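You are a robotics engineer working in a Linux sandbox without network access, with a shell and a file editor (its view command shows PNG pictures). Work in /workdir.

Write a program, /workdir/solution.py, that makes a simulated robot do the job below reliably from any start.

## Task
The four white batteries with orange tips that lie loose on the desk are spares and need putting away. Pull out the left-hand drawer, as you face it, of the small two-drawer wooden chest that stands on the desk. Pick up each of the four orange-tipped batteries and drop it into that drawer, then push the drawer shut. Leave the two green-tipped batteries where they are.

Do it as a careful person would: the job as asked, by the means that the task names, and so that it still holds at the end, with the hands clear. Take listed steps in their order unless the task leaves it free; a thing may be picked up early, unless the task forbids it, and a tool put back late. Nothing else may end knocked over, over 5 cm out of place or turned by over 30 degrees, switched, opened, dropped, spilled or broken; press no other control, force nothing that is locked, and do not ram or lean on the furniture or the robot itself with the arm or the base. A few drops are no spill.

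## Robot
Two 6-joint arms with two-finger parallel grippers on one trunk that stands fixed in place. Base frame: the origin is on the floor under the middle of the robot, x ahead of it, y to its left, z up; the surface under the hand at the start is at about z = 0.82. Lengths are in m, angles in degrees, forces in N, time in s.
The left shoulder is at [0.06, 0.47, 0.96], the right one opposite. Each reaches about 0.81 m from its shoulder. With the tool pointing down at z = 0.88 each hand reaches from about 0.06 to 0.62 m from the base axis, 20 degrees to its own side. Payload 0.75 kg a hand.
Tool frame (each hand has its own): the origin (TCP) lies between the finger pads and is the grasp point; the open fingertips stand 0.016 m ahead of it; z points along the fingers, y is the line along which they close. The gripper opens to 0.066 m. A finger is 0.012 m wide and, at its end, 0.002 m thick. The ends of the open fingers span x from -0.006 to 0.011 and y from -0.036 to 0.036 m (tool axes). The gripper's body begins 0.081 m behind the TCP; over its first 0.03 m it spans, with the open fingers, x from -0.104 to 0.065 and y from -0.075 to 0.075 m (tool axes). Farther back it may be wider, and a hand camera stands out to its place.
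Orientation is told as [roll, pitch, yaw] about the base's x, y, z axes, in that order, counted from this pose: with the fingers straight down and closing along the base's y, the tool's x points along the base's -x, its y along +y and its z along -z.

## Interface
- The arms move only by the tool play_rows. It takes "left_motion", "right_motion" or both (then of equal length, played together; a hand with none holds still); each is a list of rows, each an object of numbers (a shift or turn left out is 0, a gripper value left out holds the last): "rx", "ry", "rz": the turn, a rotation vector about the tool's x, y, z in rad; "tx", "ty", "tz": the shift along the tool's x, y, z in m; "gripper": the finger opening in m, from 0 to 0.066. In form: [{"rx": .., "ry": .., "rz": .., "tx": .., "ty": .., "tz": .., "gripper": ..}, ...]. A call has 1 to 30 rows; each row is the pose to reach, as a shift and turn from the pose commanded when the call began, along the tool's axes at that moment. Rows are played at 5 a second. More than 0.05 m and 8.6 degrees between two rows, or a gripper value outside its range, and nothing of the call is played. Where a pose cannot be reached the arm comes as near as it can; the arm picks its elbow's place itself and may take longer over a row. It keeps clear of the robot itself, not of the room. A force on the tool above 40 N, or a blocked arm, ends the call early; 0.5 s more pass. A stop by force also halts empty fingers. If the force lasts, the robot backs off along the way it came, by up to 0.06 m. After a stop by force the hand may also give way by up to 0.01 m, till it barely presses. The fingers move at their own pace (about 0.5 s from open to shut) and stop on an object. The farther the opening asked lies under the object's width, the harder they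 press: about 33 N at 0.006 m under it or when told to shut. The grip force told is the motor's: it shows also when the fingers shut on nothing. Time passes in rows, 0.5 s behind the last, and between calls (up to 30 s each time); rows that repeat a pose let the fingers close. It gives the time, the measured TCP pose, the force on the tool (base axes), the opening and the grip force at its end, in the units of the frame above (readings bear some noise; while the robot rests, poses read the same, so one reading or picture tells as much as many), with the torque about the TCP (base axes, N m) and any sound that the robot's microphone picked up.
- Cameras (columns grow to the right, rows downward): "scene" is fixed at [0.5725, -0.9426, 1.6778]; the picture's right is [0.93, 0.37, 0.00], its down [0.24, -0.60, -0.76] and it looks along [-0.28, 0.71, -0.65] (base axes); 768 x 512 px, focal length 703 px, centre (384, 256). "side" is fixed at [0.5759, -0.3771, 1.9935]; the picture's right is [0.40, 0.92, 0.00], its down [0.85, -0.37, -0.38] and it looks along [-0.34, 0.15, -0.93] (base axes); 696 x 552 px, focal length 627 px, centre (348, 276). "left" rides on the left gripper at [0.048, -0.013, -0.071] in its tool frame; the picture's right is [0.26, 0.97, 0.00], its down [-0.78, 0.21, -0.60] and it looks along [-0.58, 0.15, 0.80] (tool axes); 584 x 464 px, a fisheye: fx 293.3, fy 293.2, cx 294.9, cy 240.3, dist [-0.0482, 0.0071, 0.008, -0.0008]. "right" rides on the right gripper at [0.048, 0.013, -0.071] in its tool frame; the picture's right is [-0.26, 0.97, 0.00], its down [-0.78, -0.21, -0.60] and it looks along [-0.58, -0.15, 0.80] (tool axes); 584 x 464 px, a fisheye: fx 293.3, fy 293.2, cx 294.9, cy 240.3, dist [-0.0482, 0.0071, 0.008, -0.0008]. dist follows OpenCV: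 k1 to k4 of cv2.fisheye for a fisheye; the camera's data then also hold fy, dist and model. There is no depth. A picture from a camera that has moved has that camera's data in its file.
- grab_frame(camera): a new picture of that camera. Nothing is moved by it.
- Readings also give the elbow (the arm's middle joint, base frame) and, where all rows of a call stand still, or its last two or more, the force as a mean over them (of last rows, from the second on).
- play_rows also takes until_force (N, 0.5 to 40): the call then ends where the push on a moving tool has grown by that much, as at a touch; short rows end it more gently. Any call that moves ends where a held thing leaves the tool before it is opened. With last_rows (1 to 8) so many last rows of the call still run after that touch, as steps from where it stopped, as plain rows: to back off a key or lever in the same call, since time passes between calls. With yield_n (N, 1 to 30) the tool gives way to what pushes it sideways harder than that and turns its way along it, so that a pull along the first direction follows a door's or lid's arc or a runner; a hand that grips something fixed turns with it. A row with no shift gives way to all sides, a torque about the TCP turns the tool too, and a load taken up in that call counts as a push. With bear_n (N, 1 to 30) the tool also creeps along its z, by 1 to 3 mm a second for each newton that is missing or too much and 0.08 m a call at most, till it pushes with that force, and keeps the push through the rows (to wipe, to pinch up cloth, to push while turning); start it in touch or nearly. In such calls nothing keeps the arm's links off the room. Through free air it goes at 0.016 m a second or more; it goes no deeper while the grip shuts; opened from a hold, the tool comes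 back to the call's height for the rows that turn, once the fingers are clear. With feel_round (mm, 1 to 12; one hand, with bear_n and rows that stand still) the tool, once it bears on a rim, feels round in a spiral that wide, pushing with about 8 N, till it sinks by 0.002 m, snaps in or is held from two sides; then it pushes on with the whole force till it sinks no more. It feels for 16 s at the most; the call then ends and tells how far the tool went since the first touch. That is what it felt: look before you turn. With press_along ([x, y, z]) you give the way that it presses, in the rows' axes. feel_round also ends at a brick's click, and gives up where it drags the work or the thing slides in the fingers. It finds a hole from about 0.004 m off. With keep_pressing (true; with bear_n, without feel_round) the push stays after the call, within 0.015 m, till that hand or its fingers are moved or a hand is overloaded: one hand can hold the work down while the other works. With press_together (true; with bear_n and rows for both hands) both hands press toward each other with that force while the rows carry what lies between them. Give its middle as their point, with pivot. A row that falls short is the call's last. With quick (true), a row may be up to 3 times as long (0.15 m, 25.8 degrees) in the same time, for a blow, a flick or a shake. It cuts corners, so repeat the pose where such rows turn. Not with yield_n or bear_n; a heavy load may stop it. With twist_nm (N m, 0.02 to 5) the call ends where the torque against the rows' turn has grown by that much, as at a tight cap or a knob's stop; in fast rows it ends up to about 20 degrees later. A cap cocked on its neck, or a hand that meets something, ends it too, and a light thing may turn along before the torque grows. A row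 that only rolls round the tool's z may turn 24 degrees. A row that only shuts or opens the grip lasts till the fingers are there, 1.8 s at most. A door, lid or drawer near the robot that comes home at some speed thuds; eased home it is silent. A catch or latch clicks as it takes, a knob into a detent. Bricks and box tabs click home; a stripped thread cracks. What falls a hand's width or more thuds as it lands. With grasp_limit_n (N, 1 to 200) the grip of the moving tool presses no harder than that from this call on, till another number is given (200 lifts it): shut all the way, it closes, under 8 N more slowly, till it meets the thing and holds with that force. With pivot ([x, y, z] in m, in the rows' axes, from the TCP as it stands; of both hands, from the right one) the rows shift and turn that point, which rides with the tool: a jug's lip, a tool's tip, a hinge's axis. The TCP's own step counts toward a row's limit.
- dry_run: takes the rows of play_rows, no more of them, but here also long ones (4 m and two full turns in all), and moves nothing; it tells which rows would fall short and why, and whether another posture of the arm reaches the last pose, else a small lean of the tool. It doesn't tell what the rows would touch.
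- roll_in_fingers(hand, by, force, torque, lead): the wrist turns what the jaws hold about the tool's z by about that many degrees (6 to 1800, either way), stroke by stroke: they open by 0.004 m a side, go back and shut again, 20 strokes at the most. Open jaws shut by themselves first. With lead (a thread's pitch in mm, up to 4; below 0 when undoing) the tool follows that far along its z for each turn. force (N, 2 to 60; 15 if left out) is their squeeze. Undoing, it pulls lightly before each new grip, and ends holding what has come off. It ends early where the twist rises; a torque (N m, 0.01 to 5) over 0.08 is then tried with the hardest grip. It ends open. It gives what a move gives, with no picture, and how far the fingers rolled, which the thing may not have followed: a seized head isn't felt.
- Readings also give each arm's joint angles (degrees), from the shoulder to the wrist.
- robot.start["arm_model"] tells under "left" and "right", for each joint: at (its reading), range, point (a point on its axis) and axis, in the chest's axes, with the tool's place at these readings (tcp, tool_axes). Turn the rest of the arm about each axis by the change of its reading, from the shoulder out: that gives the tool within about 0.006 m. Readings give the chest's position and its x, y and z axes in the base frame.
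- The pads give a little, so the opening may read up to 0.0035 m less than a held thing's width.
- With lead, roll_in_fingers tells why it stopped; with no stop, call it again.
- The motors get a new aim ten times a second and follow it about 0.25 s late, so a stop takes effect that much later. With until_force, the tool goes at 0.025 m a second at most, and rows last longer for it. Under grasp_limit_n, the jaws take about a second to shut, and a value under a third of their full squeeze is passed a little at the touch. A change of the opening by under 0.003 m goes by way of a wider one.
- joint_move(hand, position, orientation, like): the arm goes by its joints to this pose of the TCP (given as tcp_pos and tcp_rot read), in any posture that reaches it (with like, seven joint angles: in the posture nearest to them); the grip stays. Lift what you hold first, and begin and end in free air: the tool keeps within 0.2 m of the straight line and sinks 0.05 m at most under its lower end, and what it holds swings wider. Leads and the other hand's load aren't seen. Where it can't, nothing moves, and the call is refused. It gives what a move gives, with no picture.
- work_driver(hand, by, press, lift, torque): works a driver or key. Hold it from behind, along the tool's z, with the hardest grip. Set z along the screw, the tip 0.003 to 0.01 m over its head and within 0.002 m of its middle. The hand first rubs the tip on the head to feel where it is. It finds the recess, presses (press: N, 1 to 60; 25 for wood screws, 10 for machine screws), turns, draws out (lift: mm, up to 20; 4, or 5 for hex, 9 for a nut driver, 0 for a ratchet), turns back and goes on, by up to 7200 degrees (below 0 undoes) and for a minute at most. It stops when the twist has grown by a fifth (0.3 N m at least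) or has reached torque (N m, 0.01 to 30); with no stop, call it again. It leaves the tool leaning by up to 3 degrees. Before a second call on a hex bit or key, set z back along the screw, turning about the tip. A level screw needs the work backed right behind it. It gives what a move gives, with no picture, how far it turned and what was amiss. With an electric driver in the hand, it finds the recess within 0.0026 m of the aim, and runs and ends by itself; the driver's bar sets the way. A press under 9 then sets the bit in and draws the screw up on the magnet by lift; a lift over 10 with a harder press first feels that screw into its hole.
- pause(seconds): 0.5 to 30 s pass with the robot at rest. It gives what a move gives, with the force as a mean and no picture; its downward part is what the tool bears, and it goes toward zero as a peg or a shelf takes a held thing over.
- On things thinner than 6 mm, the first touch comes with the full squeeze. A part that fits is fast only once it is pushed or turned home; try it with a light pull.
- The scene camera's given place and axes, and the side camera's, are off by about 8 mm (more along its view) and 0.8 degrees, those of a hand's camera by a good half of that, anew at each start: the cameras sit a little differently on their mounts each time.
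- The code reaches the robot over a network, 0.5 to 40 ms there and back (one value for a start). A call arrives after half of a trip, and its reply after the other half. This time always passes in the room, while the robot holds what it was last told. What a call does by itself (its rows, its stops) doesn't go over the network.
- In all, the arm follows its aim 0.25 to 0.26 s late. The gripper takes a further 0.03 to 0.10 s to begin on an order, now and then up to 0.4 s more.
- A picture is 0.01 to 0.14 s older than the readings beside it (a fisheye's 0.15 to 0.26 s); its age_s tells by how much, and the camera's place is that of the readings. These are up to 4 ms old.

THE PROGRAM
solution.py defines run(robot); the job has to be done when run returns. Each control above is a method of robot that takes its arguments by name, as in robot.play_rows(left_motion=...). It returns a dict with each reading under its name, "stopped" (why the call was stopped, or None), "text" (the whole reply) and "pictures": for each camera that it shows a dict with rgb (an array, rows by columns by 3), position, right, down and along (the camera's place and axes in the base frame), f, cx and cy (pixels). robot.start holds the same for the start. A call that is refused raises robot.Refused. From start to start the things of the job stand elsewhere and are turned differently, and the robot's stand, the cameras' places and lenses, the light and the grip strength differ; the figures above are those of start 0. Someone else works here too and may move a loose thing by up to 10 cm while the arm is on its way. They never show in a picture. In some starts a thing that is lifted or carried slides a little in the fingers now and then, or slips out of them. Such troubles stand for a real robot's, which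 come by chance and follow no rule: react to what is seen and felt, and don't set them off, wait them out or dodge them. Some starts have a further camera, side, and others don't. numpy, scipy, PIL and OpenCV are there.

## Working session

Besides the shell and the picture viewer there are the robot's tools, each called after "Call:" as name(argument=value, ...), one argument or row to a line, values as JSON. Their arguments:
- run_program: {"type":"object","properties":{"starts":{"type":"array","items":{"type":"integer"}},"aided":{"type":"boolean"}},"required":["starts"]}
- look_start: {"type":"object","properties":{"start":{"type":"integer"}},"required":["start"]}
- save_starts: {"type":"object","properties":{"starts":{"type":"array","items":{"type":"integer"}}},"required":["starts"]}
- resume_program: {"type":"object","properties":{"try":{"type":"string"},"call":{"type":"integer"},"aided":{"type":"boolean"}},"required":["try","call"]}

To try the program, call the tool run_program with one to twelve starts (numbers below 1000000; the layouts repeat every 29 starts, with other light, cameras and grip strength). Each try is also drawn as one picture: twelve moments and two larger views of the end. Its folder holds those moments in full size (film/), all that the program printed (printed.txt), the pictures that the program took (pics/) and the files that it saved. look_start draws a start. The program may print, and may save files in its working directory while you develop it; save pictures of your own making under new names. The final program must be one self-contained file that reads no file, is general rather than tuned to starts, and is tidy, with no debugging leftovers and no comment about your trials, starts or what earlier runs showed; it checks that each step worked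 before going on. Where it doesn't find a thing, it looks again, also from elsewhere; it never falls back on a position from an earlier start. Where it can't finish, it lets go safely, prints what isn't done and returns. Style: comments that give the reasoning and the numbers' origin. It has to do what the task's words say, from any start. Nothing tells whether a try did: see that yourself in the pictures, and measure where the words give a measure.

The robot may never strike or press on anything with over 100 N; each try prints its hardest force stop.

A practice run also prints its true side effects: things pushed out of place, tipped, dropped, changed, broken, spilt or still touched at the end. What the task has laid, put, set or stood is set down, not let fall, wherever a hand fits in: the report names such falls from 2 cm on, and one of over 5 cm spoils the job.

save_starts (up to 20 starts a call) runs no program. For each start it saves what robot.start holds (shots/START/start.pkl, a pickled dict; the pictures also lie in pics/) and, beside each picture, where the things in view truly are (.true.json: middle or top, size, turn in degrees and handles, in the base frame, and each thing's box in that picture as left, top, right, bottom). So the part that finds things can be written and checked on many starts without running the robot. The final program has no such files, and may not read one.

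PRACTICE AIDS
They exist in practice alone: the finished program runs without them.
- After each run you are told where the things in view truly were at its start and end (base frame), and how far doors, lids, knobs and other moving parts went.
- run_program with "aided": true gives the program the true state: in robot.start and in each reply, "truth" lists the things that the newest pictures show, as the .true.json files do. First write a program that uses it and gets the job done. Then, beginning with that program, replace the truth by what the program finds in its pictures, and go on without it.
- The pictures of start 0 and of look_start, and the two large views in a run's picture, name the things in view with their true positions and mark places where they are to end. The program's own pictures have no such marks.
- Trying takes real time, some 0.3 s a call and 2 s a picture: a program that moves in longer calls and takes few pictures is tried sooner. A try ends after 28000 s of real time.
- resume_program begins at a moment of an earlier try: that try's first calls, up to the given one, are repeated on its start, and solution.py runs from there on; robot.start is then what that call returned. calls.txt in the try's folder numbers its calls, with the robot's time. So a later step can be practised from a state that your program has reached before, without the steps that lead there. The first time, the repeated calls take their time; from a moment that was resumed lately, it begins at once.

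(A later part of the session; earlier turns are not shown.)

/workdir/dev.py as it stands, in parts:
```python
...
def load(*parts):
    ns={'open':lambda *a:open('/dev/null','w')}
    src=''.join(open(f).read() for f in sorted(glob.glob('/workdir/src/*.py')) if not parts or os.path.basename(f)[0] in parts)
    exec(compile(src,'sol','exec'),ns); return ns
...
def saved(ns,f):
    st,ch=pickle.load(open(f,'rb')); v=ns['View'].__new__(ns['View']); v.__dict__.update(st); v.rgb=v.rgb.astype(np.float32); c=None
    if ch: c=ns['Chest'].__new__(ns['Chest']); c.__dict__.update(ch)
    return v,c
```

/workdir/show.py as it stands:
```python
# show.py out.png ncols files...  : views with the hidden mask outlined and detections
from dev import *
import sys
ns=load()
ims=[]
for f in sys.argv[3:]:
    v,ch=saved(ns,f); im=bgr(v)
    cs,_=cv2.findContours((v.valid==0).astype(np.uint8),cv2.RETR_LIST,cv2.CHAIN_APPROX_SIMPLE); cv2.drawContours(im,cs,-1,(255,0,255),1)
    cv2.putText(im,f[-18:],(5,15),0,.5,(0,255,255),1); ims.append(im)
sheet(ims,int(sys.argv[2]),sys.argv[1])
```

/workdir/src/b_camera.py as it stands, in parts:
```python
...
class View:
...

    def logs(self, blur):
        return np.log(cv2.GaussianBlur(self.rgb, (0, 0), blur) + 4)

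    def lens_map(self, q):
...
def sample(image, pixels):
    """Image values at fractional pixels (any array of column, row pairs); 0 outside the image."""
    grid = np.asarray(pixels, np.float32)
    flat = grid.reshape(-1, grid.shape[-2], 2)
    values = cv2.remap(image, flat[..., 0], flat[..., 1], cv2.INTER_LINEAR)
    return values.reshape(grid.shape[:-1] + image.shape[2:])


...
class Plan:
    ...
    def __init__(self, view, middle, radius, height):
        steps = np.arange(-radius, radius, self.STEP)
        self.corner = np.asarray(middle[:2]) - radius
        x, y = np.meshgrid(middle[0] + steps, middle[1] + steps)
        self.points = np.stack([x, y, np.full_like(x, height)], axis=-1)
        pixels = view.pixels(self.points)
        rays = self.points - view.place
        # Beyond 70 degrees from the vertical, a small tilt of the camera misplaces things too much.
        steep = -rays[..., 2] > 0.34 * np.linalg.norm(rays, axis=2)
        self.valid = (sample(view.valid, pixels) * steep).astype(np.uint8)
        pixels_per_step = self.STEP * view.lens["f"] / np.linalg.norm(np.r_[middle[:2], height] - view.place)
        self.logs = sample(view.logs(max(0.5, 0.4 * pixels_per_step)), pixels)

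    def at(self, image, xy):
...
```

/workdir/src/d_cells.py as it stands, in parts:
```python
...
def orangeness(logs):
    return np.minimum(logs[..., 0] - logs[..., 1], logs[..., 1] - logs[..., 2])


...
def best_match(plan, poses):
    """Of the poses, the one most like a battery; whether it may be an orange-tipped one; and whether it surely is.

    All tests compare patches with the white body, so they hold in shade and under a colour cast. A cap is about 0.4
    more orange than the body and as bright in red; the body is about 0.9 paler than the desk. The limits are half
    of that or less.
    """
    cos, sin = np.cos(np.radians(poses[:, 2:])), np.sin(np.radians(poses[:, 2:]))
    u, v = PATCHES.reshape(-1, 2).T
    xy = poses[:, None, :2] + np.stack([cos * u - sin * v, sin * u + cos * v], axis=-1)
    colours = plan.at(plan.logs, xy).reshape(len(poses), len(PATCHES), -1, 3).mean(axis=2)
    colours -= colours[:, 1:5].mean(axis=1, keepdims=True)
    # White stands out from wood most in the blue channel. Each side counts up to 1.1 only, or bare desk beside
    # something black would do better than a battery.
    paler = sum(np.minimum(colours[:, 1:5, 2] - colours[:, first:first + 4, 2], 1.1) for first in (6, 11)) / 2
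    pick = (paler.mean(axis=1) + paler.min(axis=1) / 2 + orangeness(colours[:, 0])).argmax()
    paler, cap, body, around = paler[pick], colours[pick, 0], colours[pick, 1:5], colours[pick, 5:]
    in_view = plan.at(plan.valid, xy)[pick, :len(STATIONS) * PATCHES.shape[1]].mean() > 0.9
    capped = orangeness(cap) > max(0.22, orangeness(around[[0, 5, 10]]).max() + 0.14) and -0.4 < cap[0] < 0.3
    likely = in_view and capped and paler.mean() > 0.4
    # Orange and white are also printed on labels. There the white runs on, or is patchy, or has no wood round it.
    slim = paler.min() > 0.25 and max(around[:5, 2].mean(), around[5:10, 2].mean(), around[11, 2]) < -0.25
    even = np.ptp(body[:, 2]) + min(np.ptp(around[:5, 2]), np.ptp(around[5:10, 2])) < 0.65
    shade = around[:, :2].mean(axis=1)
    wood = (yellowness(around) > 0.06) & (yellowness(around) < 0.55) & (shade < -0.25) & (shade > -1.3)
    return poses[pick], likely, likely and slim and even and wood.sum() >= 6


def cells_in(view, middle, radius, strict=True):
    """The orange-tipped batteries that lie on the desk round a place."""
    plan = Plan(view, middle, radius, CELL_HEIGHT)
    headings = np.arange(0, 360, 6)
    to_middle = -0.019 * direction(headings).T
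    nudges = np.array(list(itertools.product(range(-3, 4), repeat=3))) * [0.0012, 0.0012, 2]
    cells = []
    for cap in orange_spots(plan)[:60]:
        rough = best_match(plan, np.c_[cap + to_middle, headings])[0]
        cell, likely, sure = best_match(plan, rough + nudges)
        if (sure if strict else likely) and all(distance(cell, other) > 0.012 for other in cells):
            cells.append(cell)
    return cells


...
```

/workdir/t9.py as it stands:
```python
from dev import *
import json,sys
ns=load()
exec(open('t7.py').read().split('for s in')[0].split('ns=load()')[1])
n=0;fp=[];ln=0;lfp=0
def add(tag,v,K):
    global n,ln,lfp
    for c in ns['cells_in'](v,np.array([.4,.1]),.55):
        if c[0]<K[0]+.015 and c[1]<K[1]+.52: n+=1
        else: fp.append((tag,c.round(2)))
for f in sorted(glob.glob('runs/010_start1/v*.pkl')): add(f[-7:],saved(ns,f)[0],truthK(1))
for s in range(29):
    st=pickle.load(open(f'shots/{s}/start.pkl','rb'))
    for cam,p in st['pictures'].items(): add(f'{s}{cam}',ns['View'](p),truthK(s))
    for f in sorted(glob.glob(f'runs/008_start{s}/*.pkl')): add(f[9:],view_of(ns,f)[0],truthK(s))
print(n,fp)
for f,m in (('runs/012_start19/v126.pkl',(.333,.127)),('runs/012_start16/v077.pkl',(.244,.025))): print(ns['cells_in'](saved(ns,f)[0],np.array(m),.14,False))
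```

Call:
run_program(
  starts=[7,3,5,19],
)

```text
start 7: the program ran to its end; ended at 403 s after 219 calls; force stops 0; side effects: none; picture: runs/013_start7/film.png
truly, at the start (base frame, m): battery drawer middle [0.588, -0.073, 0.887], slid to 0.0 (shut 0.0, open 0.165); orange-tipped rechargeable cell middle [0.228, 0.073, 0.827], turned -75.0 degrees; orange-tipped rechargeable cell middle [0.391, 0.139, 0.827], turned 114.0 degrees; orange-tipped rechargeable cell middle [0.368, 0.09, 0.827], turned -94.0 degrees; orange-tipped rechargeable cell middle [0.324, 0.226, 0.827], turned 180.0 degrees; microfibre cloth middle [0.592, -0.092, 0.984], its own corners [[0.484, 0.01, 0.984], [0.489, -0.194, 0.984], [0.695, -0.19, 0.985], [0.69, 0.014, 0.985]], 100% lying open; instant print middle [0.525, -0.328, 0.981], turned -86.0 degrees; headphone plug middle [0.5, 0.282, 0.826], turned -90.0 degrees; headphone cord middle [0.546, 0.177, 0.823]; green-tipped rechargeable cell middle [0.513, 0.368, 0.827], turned -102.0 degrees; instant print middle [0.618, -0.272, 0.981], turned -88.0 degrees; green-tipped rechargeable cell middle [0.504, 0.408, 0.827], turned -82.0 degrees; adapter drawer middle [0.588, -0.258, 0.887], slid to 0.0 (shut 0.0, open 0.165); instant print middle [0.615, -0.33, 0.981], turned -92.0 degrees
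truly, at the end (base frame, m): battery drawer middle [0.588, -0.073, 0.887], slid to -0.0 (shut 0.0, open 0.165); orange-tipped rechargeable cell middle [0.558, -0.087, 0.87], turned -94.0 degrees; instant print middle [0.525, -0.328, 0.981], turned -86.0 degrees; green-tipped rechargeable cell middle [0.513, 0.368, 0.827], turned -102.0 degrees; instant print middle [0.615, -0.33, 0.981], turned -92.0 degrees; microphone head middle [0.686, -0.535, 1.114], turned to 0.0 degrees (shut 0.0, open 45.0); headphone plug middle [0.5, 0.282, 0.826], turned -90.0 degrees; instant print middle [0.618, -0.272, 0.981], turned -88.0 degrees; ribbed chrome microphone middle [0.686, -0.536, 1.019], turned -78.0 degrees; input load knob middle [0.639, -0.525, 0.876], turned to 190.0 degrees (shut 0.0, open 270.0); adapter drawer middle [0.588, -0.258, 0.887], slid to 0.0 (shut 0.0, open 0.165); guitar pick middle [0.578, 0.334, 0.821], turned -60.0 degrees
truly, parts that move: battery drawer slides from 0 (shut) to 165 (open) mm: 0 at the start, 0 to 165 on the way, -0 at the end; adapter drawer slides from 0 (shut) to 165 (open) mm: 0 at the start, 0 to 0 on the way, 0 at the end; metronome start key slides from 0 (shut) to 2 (open) mm: -0 at the start, -0 to -0 on the way, -0 at the end; tempo knob turns from 0 (shut) to 270 (open) degrees: 68 at the start, 68 to 68 on the way, 68 at the end; microphone head turns from 0 (shut) to 45 (open) degrees: 0 at the start, 0 to 0 on the way, 0 at the end; input load knob turns from 0 (shut) to 270 (open) degrees: 190 at the start, 190 to 190 on the way, 190 at the end
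Trouble: stopped in row 4 (right hand): the force on the tool changed by as much as was asked
stored 4 t 402.6 calls 219

start 3: the program ran to its end; ended at 456 s after 239 calls; force stops 0; side effects: none; picture: runs/013_start3/film.png
truly, at the start (base frame, m): battery drawer middle [0.588, -0.073, 0.887], slid to 0.0 (shut 0.0, open 0.165); orange-tipped rechargeable cell middle [0.394, 0.158, 0.827], turned 180.0 degrees; orange-tipped rechargeable cell middle [0.28, 0.185, 0.827], turned -95.0 degrees; orange-tipped rechargeable cell middle [0.34, 0.233, 0.827], turned -50.0 degrees; orange-tipped rechargeable cell middle [0.249, 0.237, 0.827], turned -176.0 degrees; instant print middle [0.525, -0.328, 0.981], turned -86.0 degrees; headphone plug middle [0.5, 0.282, 0.826], turned -90.0 degrees; instant print middle [0.615, -0.33, 0.981], turned -92.0 degrees; microphone head middle [0.686, -0.535, 1.114], turned to 0.0 degrees (shut 0.0, open 45.0); headphone cord middle [0.546, 0.177, 0.823]; instant print middle [0.618, -0.272, 0.981], turned -88.0 degrees; ribbed chrome microphone middle [0.686, -0.536, 1.019], turned -78.0 degrees; green-tipped rechargeable cell middle [0.513, 0.368, 0.827], turned -102.0 degrees; green-tipped rechargeable cell middle [0.504, 0.408, 0.827], turned -82.0 degrees; input load knob middle [0.639, -0.525, 0.876], turned to 190.0 degrees (shut 0.0, open 270.0); microfibre cloth middle [0.592, -0.092, 0.984], its own corners [[0.484, 0.01, 0.984], [0.489, -0.194, 0.984], [0.695, -0.19, 0.985], [0.69, 0.014, 0.985]], 100% lying open
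truly, at the end (base frame, m): battery drawer middle [0.588, -0.073, 0.887], slid to -0.0 (shut 0.0, open 0.165); orange-tipped rechargeable cell middle [0.546, -0.079, 0.876], turned -91.0 degrees; instant print middle [0.525, -0.328, 0.981], turned -86.0 degrees; orange cassette middle [0.495, 0.51, 0.825], turned -85.0 degrees; green-tipped rechargeable cell middle [0.504, 0.408, 0.827], turned -82.0 degrees; green-tipped rechargeable cell middle [0.513, 0.368, 0.827], turned -102.0 degrees; instant print middle [0.615, -0.33, 0.981], turned -92.0 degrees; microphone head middle [0.686, -0.535, 1.114], turned to 0.0 degrees (shut 0.0, open 45.0); yellow lead plug middle [0.518, 0.63, 0.826], turned -90.0 degrees; headphone plug middle [0.5, 0.282, 0.826], turned -90.0 degrees; instant print middle [0.618, -0.272, 0.981], turned -88.0 degrees; ribbed chrome microphone middle [0.686, -0.536, 1.019], turned -78.0 degrees; metronome start key middle [0.61, 0.471, 0.847], slid to -0.0 (shut 0.0, open 0.002); tempo knob middle [0.614, 0.434, 0.853], turned to 68.0 degrees (shut 0.0, open 270.0); input load knob middle [0.639, -0.525, 0.876], turned to 190.0 degrees (shut 0.0, open 270.0); adapter drawer middle [0.588, -0.258, 0.887], slid to 0.0 (shut 0.0, open 0.165)
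truly, parts that move: battery drawer slides from 0 (shut) to 165 (open) mm: 0 at the start, 0 to 163.2 on the way, -0 at the end; microphone head turns from 0 (shut) to 45 (open) degrees: 0 at the start, 0 to 0 on the way, 0 at the end; input load knob turns from 0 (shut) to 270 (open) degrees: 190 at the start, 190 to 190 on the way, 190 at the end; metronome start key slides from 0 (shut) to 2 (open) mm: -0 at the start, -0 to -0 on the way, -0 at the end; adapter drawer slides from 0 (shut) to 165 (open) mm: 0 at the start, 0 to 0 on the way, 0 at the end; tempo knob turns from 0 (shut) to 270 (open) degrees: 68 at the start, 68 to 68 on the way, 68 at the end
Trouble: a battery was gone when the hand came close
stored 4 t 455.4 calls 239

start 5: the program ran to its end; ended at 450 s after 240 calls; force stops 0; side effects: none; picture: runs/013_start5/film.png
truly, at the start (base frame, m): battery drawer middle [0.588, -0.073, 0.887], slid to 0.0 (shut 0.0, open 0.165); orange-tipped rechargeable cell middle [0.339, 0.283, 0.827], turned -85.0 degrees; orange-tipped rechargeable cell middle [0.418, 0.269, 0.827], turned -96.0 degrees; orange-tipped rechargeable cell middle [0.325, 0.042, 0.827], turned -135.0 degrees; orange-tipped rechargeable cell middle [0.312, 0.138, 0.827], turned -10.0 degrees; input eight button middle [0.645, -0.676, 0.939], slid to -0.0 (shut 0.0, open 0.002); input seven button middle [0.645, -0.657, 0.939], slid to -0.0 (shut 0.0, open 0.002); input nine button middle [0.645, -0.695, 0.939], slid to -0.0 (shut 0.0, open 0.002); input six button middle [0.645, -0.638, 0.939], slid to -0.0 (shut 0.0, open 0.002); input ten button middle [0.645, -0.714, 0.939], slid to -0.0 (shut 0.0, open 0.002); input five button middle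 [0.645, -0.619, 0.939], slid to -0.0 (shut 0.0, open 0.002); input trim knob middle [0.638, -0.746, 0.934], turned to 135.0 degrees (shut 0.0, open 270.0); input four button middle [0.645, -0.6, 0.939], slid to -0.0 (shut 0.0, open 0.002); microphone head middle [0.686, -0.535, 1.114], turned to 0.0 degrees (shut 0.0, open 45.0); input three button middle [0.645, -0.581, 0.939], slid to -0.0 (shut 0.0, open 0.002); dim button middle [0.645, -0.618, 0.921], slid to -0.0 (shut 0.0, open 0.002)
truly, at the end (base frame, m): battery drawer middle [0.588, -0.073, 0.887], slid to -0.0 (shut 0.0, open 0.165); orange-tipped rechargeable cell middle [0.55, -0.083, 0.876], turned -90.0 degrees; instant print middle [0.525, -0.328, 0.981], turned -86.0 degrees; orange cassette middle [0.495, 0.51, 0.825], turned -85.0 degrees; green-tipped rechargeable cell middle [0.504, 0.408, 0.827], turned -82.0 degrees; instant print middle [0.615, -0.33, 0.981], turned -92.0 degrees; green-tipped rechargeable cell middle [0.513, 0.368, 0.827], turned -102.0 degrees; microphone head middle [0.686, -0.535, 1.114], turned to 0.0 degrees (shut 0.0, open 45.0); yellow lead plug middle [0.518, 0.63, 0.826], turned -90.0 degrees; headphone plug middle [0.5, 0.282, 0.826], turned -90.0 degrees; instant print middle [0.618, -0.272, 0.981], turned -88.0 degrees; ribbed chrome microphone middle [0.686, -0.536, 1.019], turned -78.0 degrees; metronome start key middle [0.61, 0.471, 0.847], slid to -0.0 (shut 0.0, open 0.002); tempo knob middle [0.614, 0.434, 0.853], turned to 68.0 degrees (shut 0.0, open 270.0); input load knob middle [0.639, -0.525, 0.876], turned to 190.0 degrees (shut 0.0, open 270.0); adapter drawer middle [0.588, -0.258, 0.887], slid to 0.0 (shut 0.0, open 0.165)
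truly, parts that move: battery drawer slides from 0 (shut) to 165 (open) mm: 0 at the start, 0 to 158.9 on the way, -0 at the end; input eight button slides from 0 (shut) to 2 (open) mm: -0 at the start, -0 to -0 on the way, -0 at the end; input seven button slides from 0 (shut) to 2 (open) mm: -0 at the start, -0 to -0 on the way, -0 at the end; input nine button slides from 0 (shut) to 2 (open) mm: -0 at the start, -0 to -0 on the way, -0 at the end; input six button slides from 0 (shut) to 2 (open) mm: -0 at the start, -0 to -0 on the way, -0 at the end; input ten button slides from 0 (shut) to 2 (open) mm: -0 at the start, -0 to -0 on the way, -0 at the end; input five button slides from 0 (shut) to 2 (open) mm: -0 at the start, -0 to -0 on the way, -0 at the end; input trim knob turns from 0 (shut) to 270 (open) degrees: 135 at the start, 135 to 135 on the way, 135 at the end
Trouble: a battery was gone when the hand came close
stored 4 t 449.4 calls 240

start 19: the program ran to its end; ended at 615 s after 345 calls; force stops 0; side effects: none; picture: runs/013_start19/film.png
truly, at the start (base frame, m): battery drawer middle [0.638, -0.123, 0.887], slid to 0.0 (shut 0.0, open 0.165); orange-tipped rechargeable cell middle [0.379, -0.004, 0.827], turned 75.0 degrees; orange-tipped rechargeable cell middle [0.455, 0.131, 0.827], turned 128.0 degrees; orange-tipped rechargeable cell middle [0.484, 0.041, 0.827], turned 49.0 degrees; orange-tipped rechargeable cell middle [0.363, 0.062, 0.827], turned -174.0 degrees; microfibre cloth middle [0.642, -0.142, 0.984], its own corners [[0.534, -0.04, 0.984], [0.539, -0.245, 0.984], [0.745, -0.24, 0.985], [0.74, -0.036, 0.985]], 100% lying open; headphone plug middle [0.55, 0.232, 0.826], turned -90.0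 degrees; instant print middle [0.575, -0.378, 0.981], turned -86.0 degrees
truly, at the end (base frame, m): battery drawer middle [0.638, -0.123, 0.887], slid to -0.0 (shut 0.0, open 0.165); orange-tipped rechargeable cell middle [0.484, 0.041, 0.827], turned 49.0 degrees; instant print middle [0.575, -0.378, 0.981], turned -86.0 degrees; microphone head middle [0.736, -0.586, 1.114], turned to 0.0 degrees (shut 0.0, open 45.0); input one button middle [0.695, -0.593, 0.939], slid to -0.0 (shut 0.0, open 0.002); instant print middle [0.665, -0.38, 0.981], turned -92.0 degrees; ribbed chrome microphone middle [0.736, -0.586, 1.019], turned -78.0 degrees; phantom power button middle [0.695, -0.602, 0.921], slid to -0.0 (shut 0.0, open 0.002); input five button middle [0.695, -0.669, 0.939], slid to -0.0 (shut 0.0, open 0.002); speaker mute button middle [0.695, -0.646, 0.921], slid to -0.0 (shut 0.0, open 0.002); dim button middle [0.695, -0.668, 0.921], slid to -0.0 (shut 0.0, open 0.002); input load knob middle [0.689, -0.575, 0.876], turned to 190.0 degrees (shut 0.0, open 270.0); orange cassette middle [0.545, 0.46, 0.825], turned -85.0 degrees; bass knob middle [0.689, -0.633, 0.876], turned to 135.0 degrees (shut 0.0, open 270.0); instant print middle [0.668, -0.322, 0.981], turned -88.0 degrees; threshold knob middle [0.689, -0.691, 0.876], turned to 150.0 degrees (shut 0.0, open 270.0)
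truly, parts that move: battery drawer slides from 0 (shut) to 165 (open) mm: 0 at the start, 0 to 165 on the way, -0 at the end; adapter drawer slides from 0 (shut) to 165 (open) mm: 0 at the start, 0 to 0 on the way, 0 at the end; tempo knob turns from 0 (shut) to 270 (open) degrees: 68 at the start, 68 to 68 on the way, 68 at the end; metronome start key slides from 0 (shut) to 2 (open) mm: -0 at the start, -0 to -0 on the way, -0 at the end; microphone head turns from 0 (shut) to 45 (open) degrees: 0 at the start, 0 to 0 on the way, 0 at the end; input one button slides from 0 (shut) to 2 (open) mm: -0 at the start, -0 to -0 on the way, -0 at the end; input two button slides from 0 (shut) to 2 (open) mm: -0 at the start, -0 to -0 on the way, -0 at the end; input three button slides from 0 (shut) to 2 (open) mm: -0 at the start, -0 to -0 on the way, -0 at the end
Trouble: a battery was gone when the hand came close
Trouble: a battery was gone when the hand came close
Trouble: a battery was gone when the hand came close
Trouble: a battery was gone when the hand came close
Trouble: a battery was gone when the hand came close
Not done: only 3 of the 4 batteries are known to be in the drawer.
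stored 3 t 615.2 calls 345
```

```bash
cd /workdir; for s in 19 3 5 7; do echo == $s; grep -B5 "^TROUBLE" runs/013_start$s/log.txt | cut -c1-170; done; F=$(for s in 19 3 5; do grep -B2 "^TROUBLE a battery was gone" runs/013_start$s/log.txt | grep picture | sed 's/#\([0-9]*\).*/\1/' | awk -v s=$s '{printf "runs/013_start%s/v%03d.pkl\n", s, $1}'; done); echo $F; python3 show.py tmp/a.png 3 $(echo $F | cut -d' ' -f1,2,3,5,6,7)
```

```text
== 19
#35 picture left
   cells_in -> [[0.484, 0.037, 320.0]]
#36 t=75.1 l [0.467, 0.046, 0.878] [27, -15, 140] err [3, -1, 3] F [-6, 6, 4] w 0.0499  
#37 picture left
   cells_in -> []
TROUBLE a battery was gone when the hand came close
--
#186 picture left
   cells_in -> [[0.487, 0.037, 322.0]]
#187 t=339.2 l [0.47, 0.064, 0.875] [15, -29, -24] err [2, 0, 1] F [-8, 8, 4] w 0.0499  
#188 picture left
   cells_in -> []
TROUBLE a battery was gone when the hand came close
--
#199 t=362.5 l [0.465, 0.051, 1.021] [26, -16, 138] err [4, -3, 5] F [2, -3, 7] w 0.0499  
#200 t=368.9 l [0.464, 0.057, 0.876] [26, -15, 138] err [2, 2, 1] F [3, -3, 6] w 0.0499 {'until_force': 22} 
#201 t=369.9 l [0.462, 0.054, 0.873] [27, -16, 138] err [1, 0, -1] F [3, -3, 6] w 0.0499  
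#202 picture left
   cells_in -> []
TROUBLE a battery was gone when the hand came close
--
#211 picture left
   cells_in -> [[0.493, 0.035, 320.0]]
#212 t=392.4 l [0.476, 0.058, 0.885] [24, -29, -26] err [1, 2, 13] F [-13, 11, 3] w 0.0499  
#213 picture left
   cells_in -> []
TROUBLE a battery was gone when the hand came close
--
#294 t=532.9 l [0.47, 0.047, 1.022] [27, -15, 140] err [2, -1, 6] F [2, -3, 8] w 0.0499  
#295 t=539.4 l [0.47, 0.046, 0.876] [27, -15, 140] err [3, -1, 1] F [4, -3, 5] w 0.0499 {'until_force': 22} 
#296 t=540.3 l [0.466, 0.047, 0.871] [26, -15, 140] err [-1, 0, -4] F [4, -3, 4] w 0.0499  
#297 picture left
   cells_in -> []
TROUBLE a battery was gone when the hand came close
== 3
#79 picture left
   cells_in -> [[0.335, 0.226, 222.0], [0.387, 0.149, 86.0], [0.243, 0.233, 90.0]]
#80 t=160.7 l [0.39, 0.15, 0.888] [1, -1, 86] err [3, 1, 7] F [4, -2, 6] w 0.05  
#81 picture left
   cells_in -> []
TROUBLE a battery was gone when the hand came close
== 5
#80 picture left
   cells_in -> [[0.35, 0.277, 180.0], [0.313, 0.139, 264.0]]
#81 t=149.2 l [0.316, 0.14, 0.879] [0, 0, 84] err [3, 1, -2] F [3, -2, 6] w 0.0499  
#82 picture left
   cells_in -> [[0.349, 0.268, 166.0]]
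TROUBLE a battery was gone when the hand came close
== 7
#118 picture right
   cells_in -> [[0.385, 0.088, 182.0], [0.263, 0.139, 90.0]]
#119 t=216.7 r [0.251, 0.126, 1.047] [15, 28, 90] err [-3, 0, 1] F [-2, -3, 3] w 0.05  
#120 t=217.8 r [0.255, 0.127, 1.019] [15, 25, 90] err [2, 1, 3] F [-4, -7, 0] w 0.05  
#121 t=224.0 r [0.255, 0.125, 0.879] [12, 18, 90] err [2, -1, 1] F [2, 8, 0] w 0.05 {'until_force': 22} stopped in row 4 (right hand): the force on the tool changed by as
TROUBLE stopped in row 4 (right hand): the force on the tool changed by as much as was asked
runs/013_start19/v037.pkl runs/013_start19/v188.pkl runs/013_start19/v202.pkl runs/013_start19/v213.pkl runs/013_start19/v297.pkl runs/013_start3/v081.pkl runs/013_start5/v082.pkl
```

View /workdir/tmp/a.png

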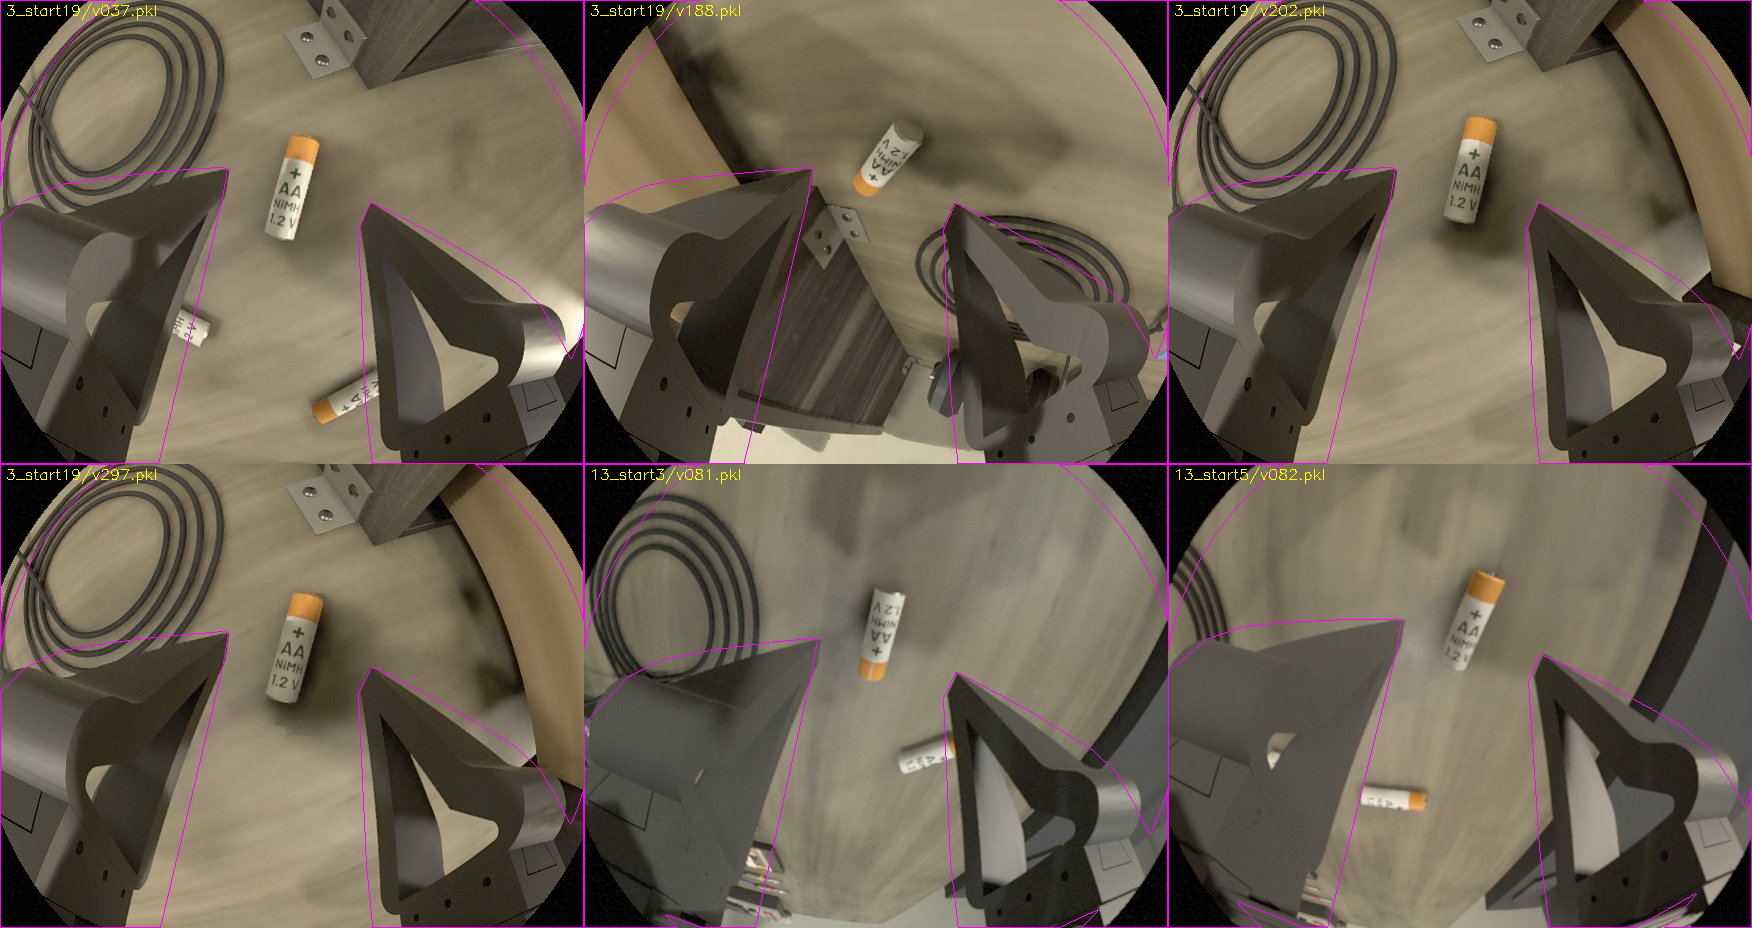

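```bash
cd /workdir && cat > t10.py <<'EOF'
from dev import *
import sys
src=''.join(open(f).read() for f in sorted(glob.glob('src/*.py')))
src=src.replace("    return poses[pick], likely,","""    DBG[:]=[in_view,capped,slim,even,wood.sum(),orangeness(cap), orangeness(cap)-orangeness(around[[0,5,10]]).max(), cap[0], paler.min(), paler.mean(), around[:5,2].mean(), around[5:10,2].mean(), around[10,2], around[11,2], np.ptp(body[:,2]), np.ptp(around[:5,2]),np.ptp(around[5:10,2])]
    return poses[pick], likely,""").replace("        if (sure if strict","        if orangeness_ok(): print(np.round(cell,3),int(likely),int(sure),np.array(DBG,float).round(2))\n        if (sure if strict")
ns={'DBG':[]}; ns['orangeness_ok']=lambda: ns['DBG'][5]>.2; exec(src,ns); np.set_printoptions(precision=3,suppress=True,linewidth=190)
print('likely sure | view capped slim even wood orange alone capR palemin palemean fl1 fl2 endcap endtail ptpbody ptp1 ptp2')
for a in sys.argv[1:]:
    f,x,y=a.split(','); print(f); v,ch=saved(ns,'runs/'+f); ns['cells_in'](v,np.array([float(x),float(y)]),.07)
EOF
python3 t10.py 013_start19/v{037,188,202,213,297}.pkl,.484,.037 013_start3/v081.pkl,.39,.15 013_start5/v082.pkl,.313,.139
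```

```text
likely sure | view capped slim even wood orange alone capR palemin palemean fl1 fl2 endcap endtail ptpbody ptp1 ptp2
013_start19/v037.pkl
[  0.484   0.036 322.   ] 1 1 [ 1.    1.    1.    1.   12.    0.46  0.37  0.29  0.81  0.85 -0.63 -1.01 -0.45 -0.63  0.09  0.11  0.23]
013_start19/v188.pkl
[  0.489   0.035 322.   ] 0 0 [ 1.    0.    1.    0.   11.    0.41  0.34  0.31  0.54  0.75 -0.72 -0.7  -0.5  -1.12  0.51  1.04  0.43]
013_start19/v202.pkl
[  0.485   0.038 314.   ] 0 0 [ 1.    0.    0.    0.    3.    0.46  0.4   0.68  0.49  0.58 -0.04 -1.14  0.08 -0.93  0.66  0.15  1.44]
013_start19/v213.pkl
[  0.489   0.034 322.   ] 0 0 [ 1.    0.    1.    0.   10.    0.43  0.36  0.33  0.65  0.8  -0.87 -0.61 -0.42 -1.21  0.42  1.01  0.55]
013_start19/v297.pkl
[  0.484   0.038 318.   ] 0 0 [ 1.    0.    0.    1.    5.    0.48  0.4   0.61  0.5   0.55  0.01 -1.26  0.14 -0.29  0.18  0.08  0.87]
013_start3/v081.pkl
[ 0.388  0.155 82.   ] 0 0 [ 1.    0.    1.    1.    6.    0.42  0.36  0.34  0.41  0.64 -0.36 -0.79 -0.18 -0.57  0.16  0.42  0.79]
013_start5/v082.pkl
[  0.313   0.14  260.   ] 0 0 [ 1.    1.    0.    1.    5.    0.49  0.43  0.21  0.22  0.37 -0.22 -0.51 -0.36 -0.03  0.18  0.38  0.21]
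```

```bash
cd /workdir && python3 - <<'EOF'
p='/workdir/src/b_camera.py'; s=open(p).read()
s=s.replace('''        self.logs = sample(view.logs(max(0.5, 0.4 * pixels_per_step)), pixels)
''','''        # Dark lines finer than a step are wiped out first, so that print doesn't make white look grey.
        self.logs = sample(view.logs(max(0.5, 0.4 * pixels_per_step), wipe=int(pixels_per_step / 2 + 0.25)), pixels)
''')
s=s.replace('''    def logs(self, blur):
        return np.log(cv2.GaussianBlur(self.rgb, (0, 0), blur) + 4)
''','''    def logs(self, blur, wipe=0):
        rgb = cv2.morphologyEx(self.rgb, cv2.MORPH_CLOSE, np.ones((2 * wipe + 1,) * 2, np.uint8))
        return np.log(cv2.GaussianBlur(rgb, (0, 0), blur) + 4)
''')
open(p,'w').write(s)
p='/workdir/src/d_cells.py'; s=open(p).read()
s=s.replace(''' + 0.14) and -0.4 < cap[0] < 0.3
    likely = in_view and capped and paler.mean() > 0.4
''',''' + 0.14) and cap[0] > -0.4
    likely = in_view and capped and paler.mean() > 0.25
''').replace("likely and slim and even and wood.sum() >= 6","likely and cap[0] < 0.4 and slim and even and wood.sum() >= 6")
open(p,'w').write(s)
EOF
python3 t10.py 013_start19/v{037,188,202,213,297}.pkl,.484,.037 013_start3/v081.pkl,.39,.15 013_start5/v082.pkl,.313,.139; python3 t9.py
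```

```text
likely sure | view capped slim even wood orange alone capR palemin palemean fl1 fl2 endcap endtail ptpbody ptp1 ptp2
013_start19/v037.pkl
[  0.484   0.036 320.   ] 1 1 [ 1.    1.    1.    1.   12.    0.46  0.36  0.2   0.93  0.94 -0.76 -1.13 -0.58 -0.74  0.01  0.11  0.21]
013_start19/v188.pkl
[  0.488   0.036 320.   ] 1 0 [ 1.    1.    1.    0.   12.    0.42  0.34  0.23  0.73  0.88 -0.86 -0.85 -0.66 -1.27  0.37  1.01  0.41]
013_start19/v202.pkl
[  0.484   0.038 318.   ] 1 0 [ 1.    1.    0.    0.    5.    0.46  0.4   0.61  0.59  0.65 -0.18 -1.11 -0.04 -1.16  0.49  0.18  1.2 ]
013_start19/v213.pkl
[  0.489   0.035 320.   ] 1 0 [ 1.    1.    1.    0.   12.    0.42  0.35  0.23  0.85  0.92 -0.98 -0.77 -0.57 -1.37  0.36  0.86  0.52]
013_start19/v297.pkl
[  0.484   0.038 318.   ] 1 0 [ 1.    1.    0.    1.    6.    0.46  0.38  0.49  0.6   0.62 -0.14 -1.38 -0.01 -0.45  0.08  0.08  0.82]
013_start3/v081.pkl
[ 0.388  0.154 82.   ] 1 1 [ 1.    1.    1.    1.    6.    0.39  0.34  0.28  0.46  0.69 -0.43 -0.83 -0.24 -0.62  0.1   0.41  0.74]
013_start5/v082.pkl
[  0.313   0.14  260.   ] 1 0 [ 1.    1.    0.    1.    7.    0.48  0.42  0.15  0.27  0.43 -0.29 -0.57 -0.42 -0.09  0.16  0.37  0.2 ]
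675 []
[array([3.71127996e-01, 6.28426363e-02, 1.10000000e+02]), array([ 0.319672  ,  0.14004264, 68.        ])]
[array([2.44128677e-01, 2.41299262e-02, 6.80000000e+01]), array([2.92119752e-01, 1.05486518e-01, 1.32000000e+02])]
```

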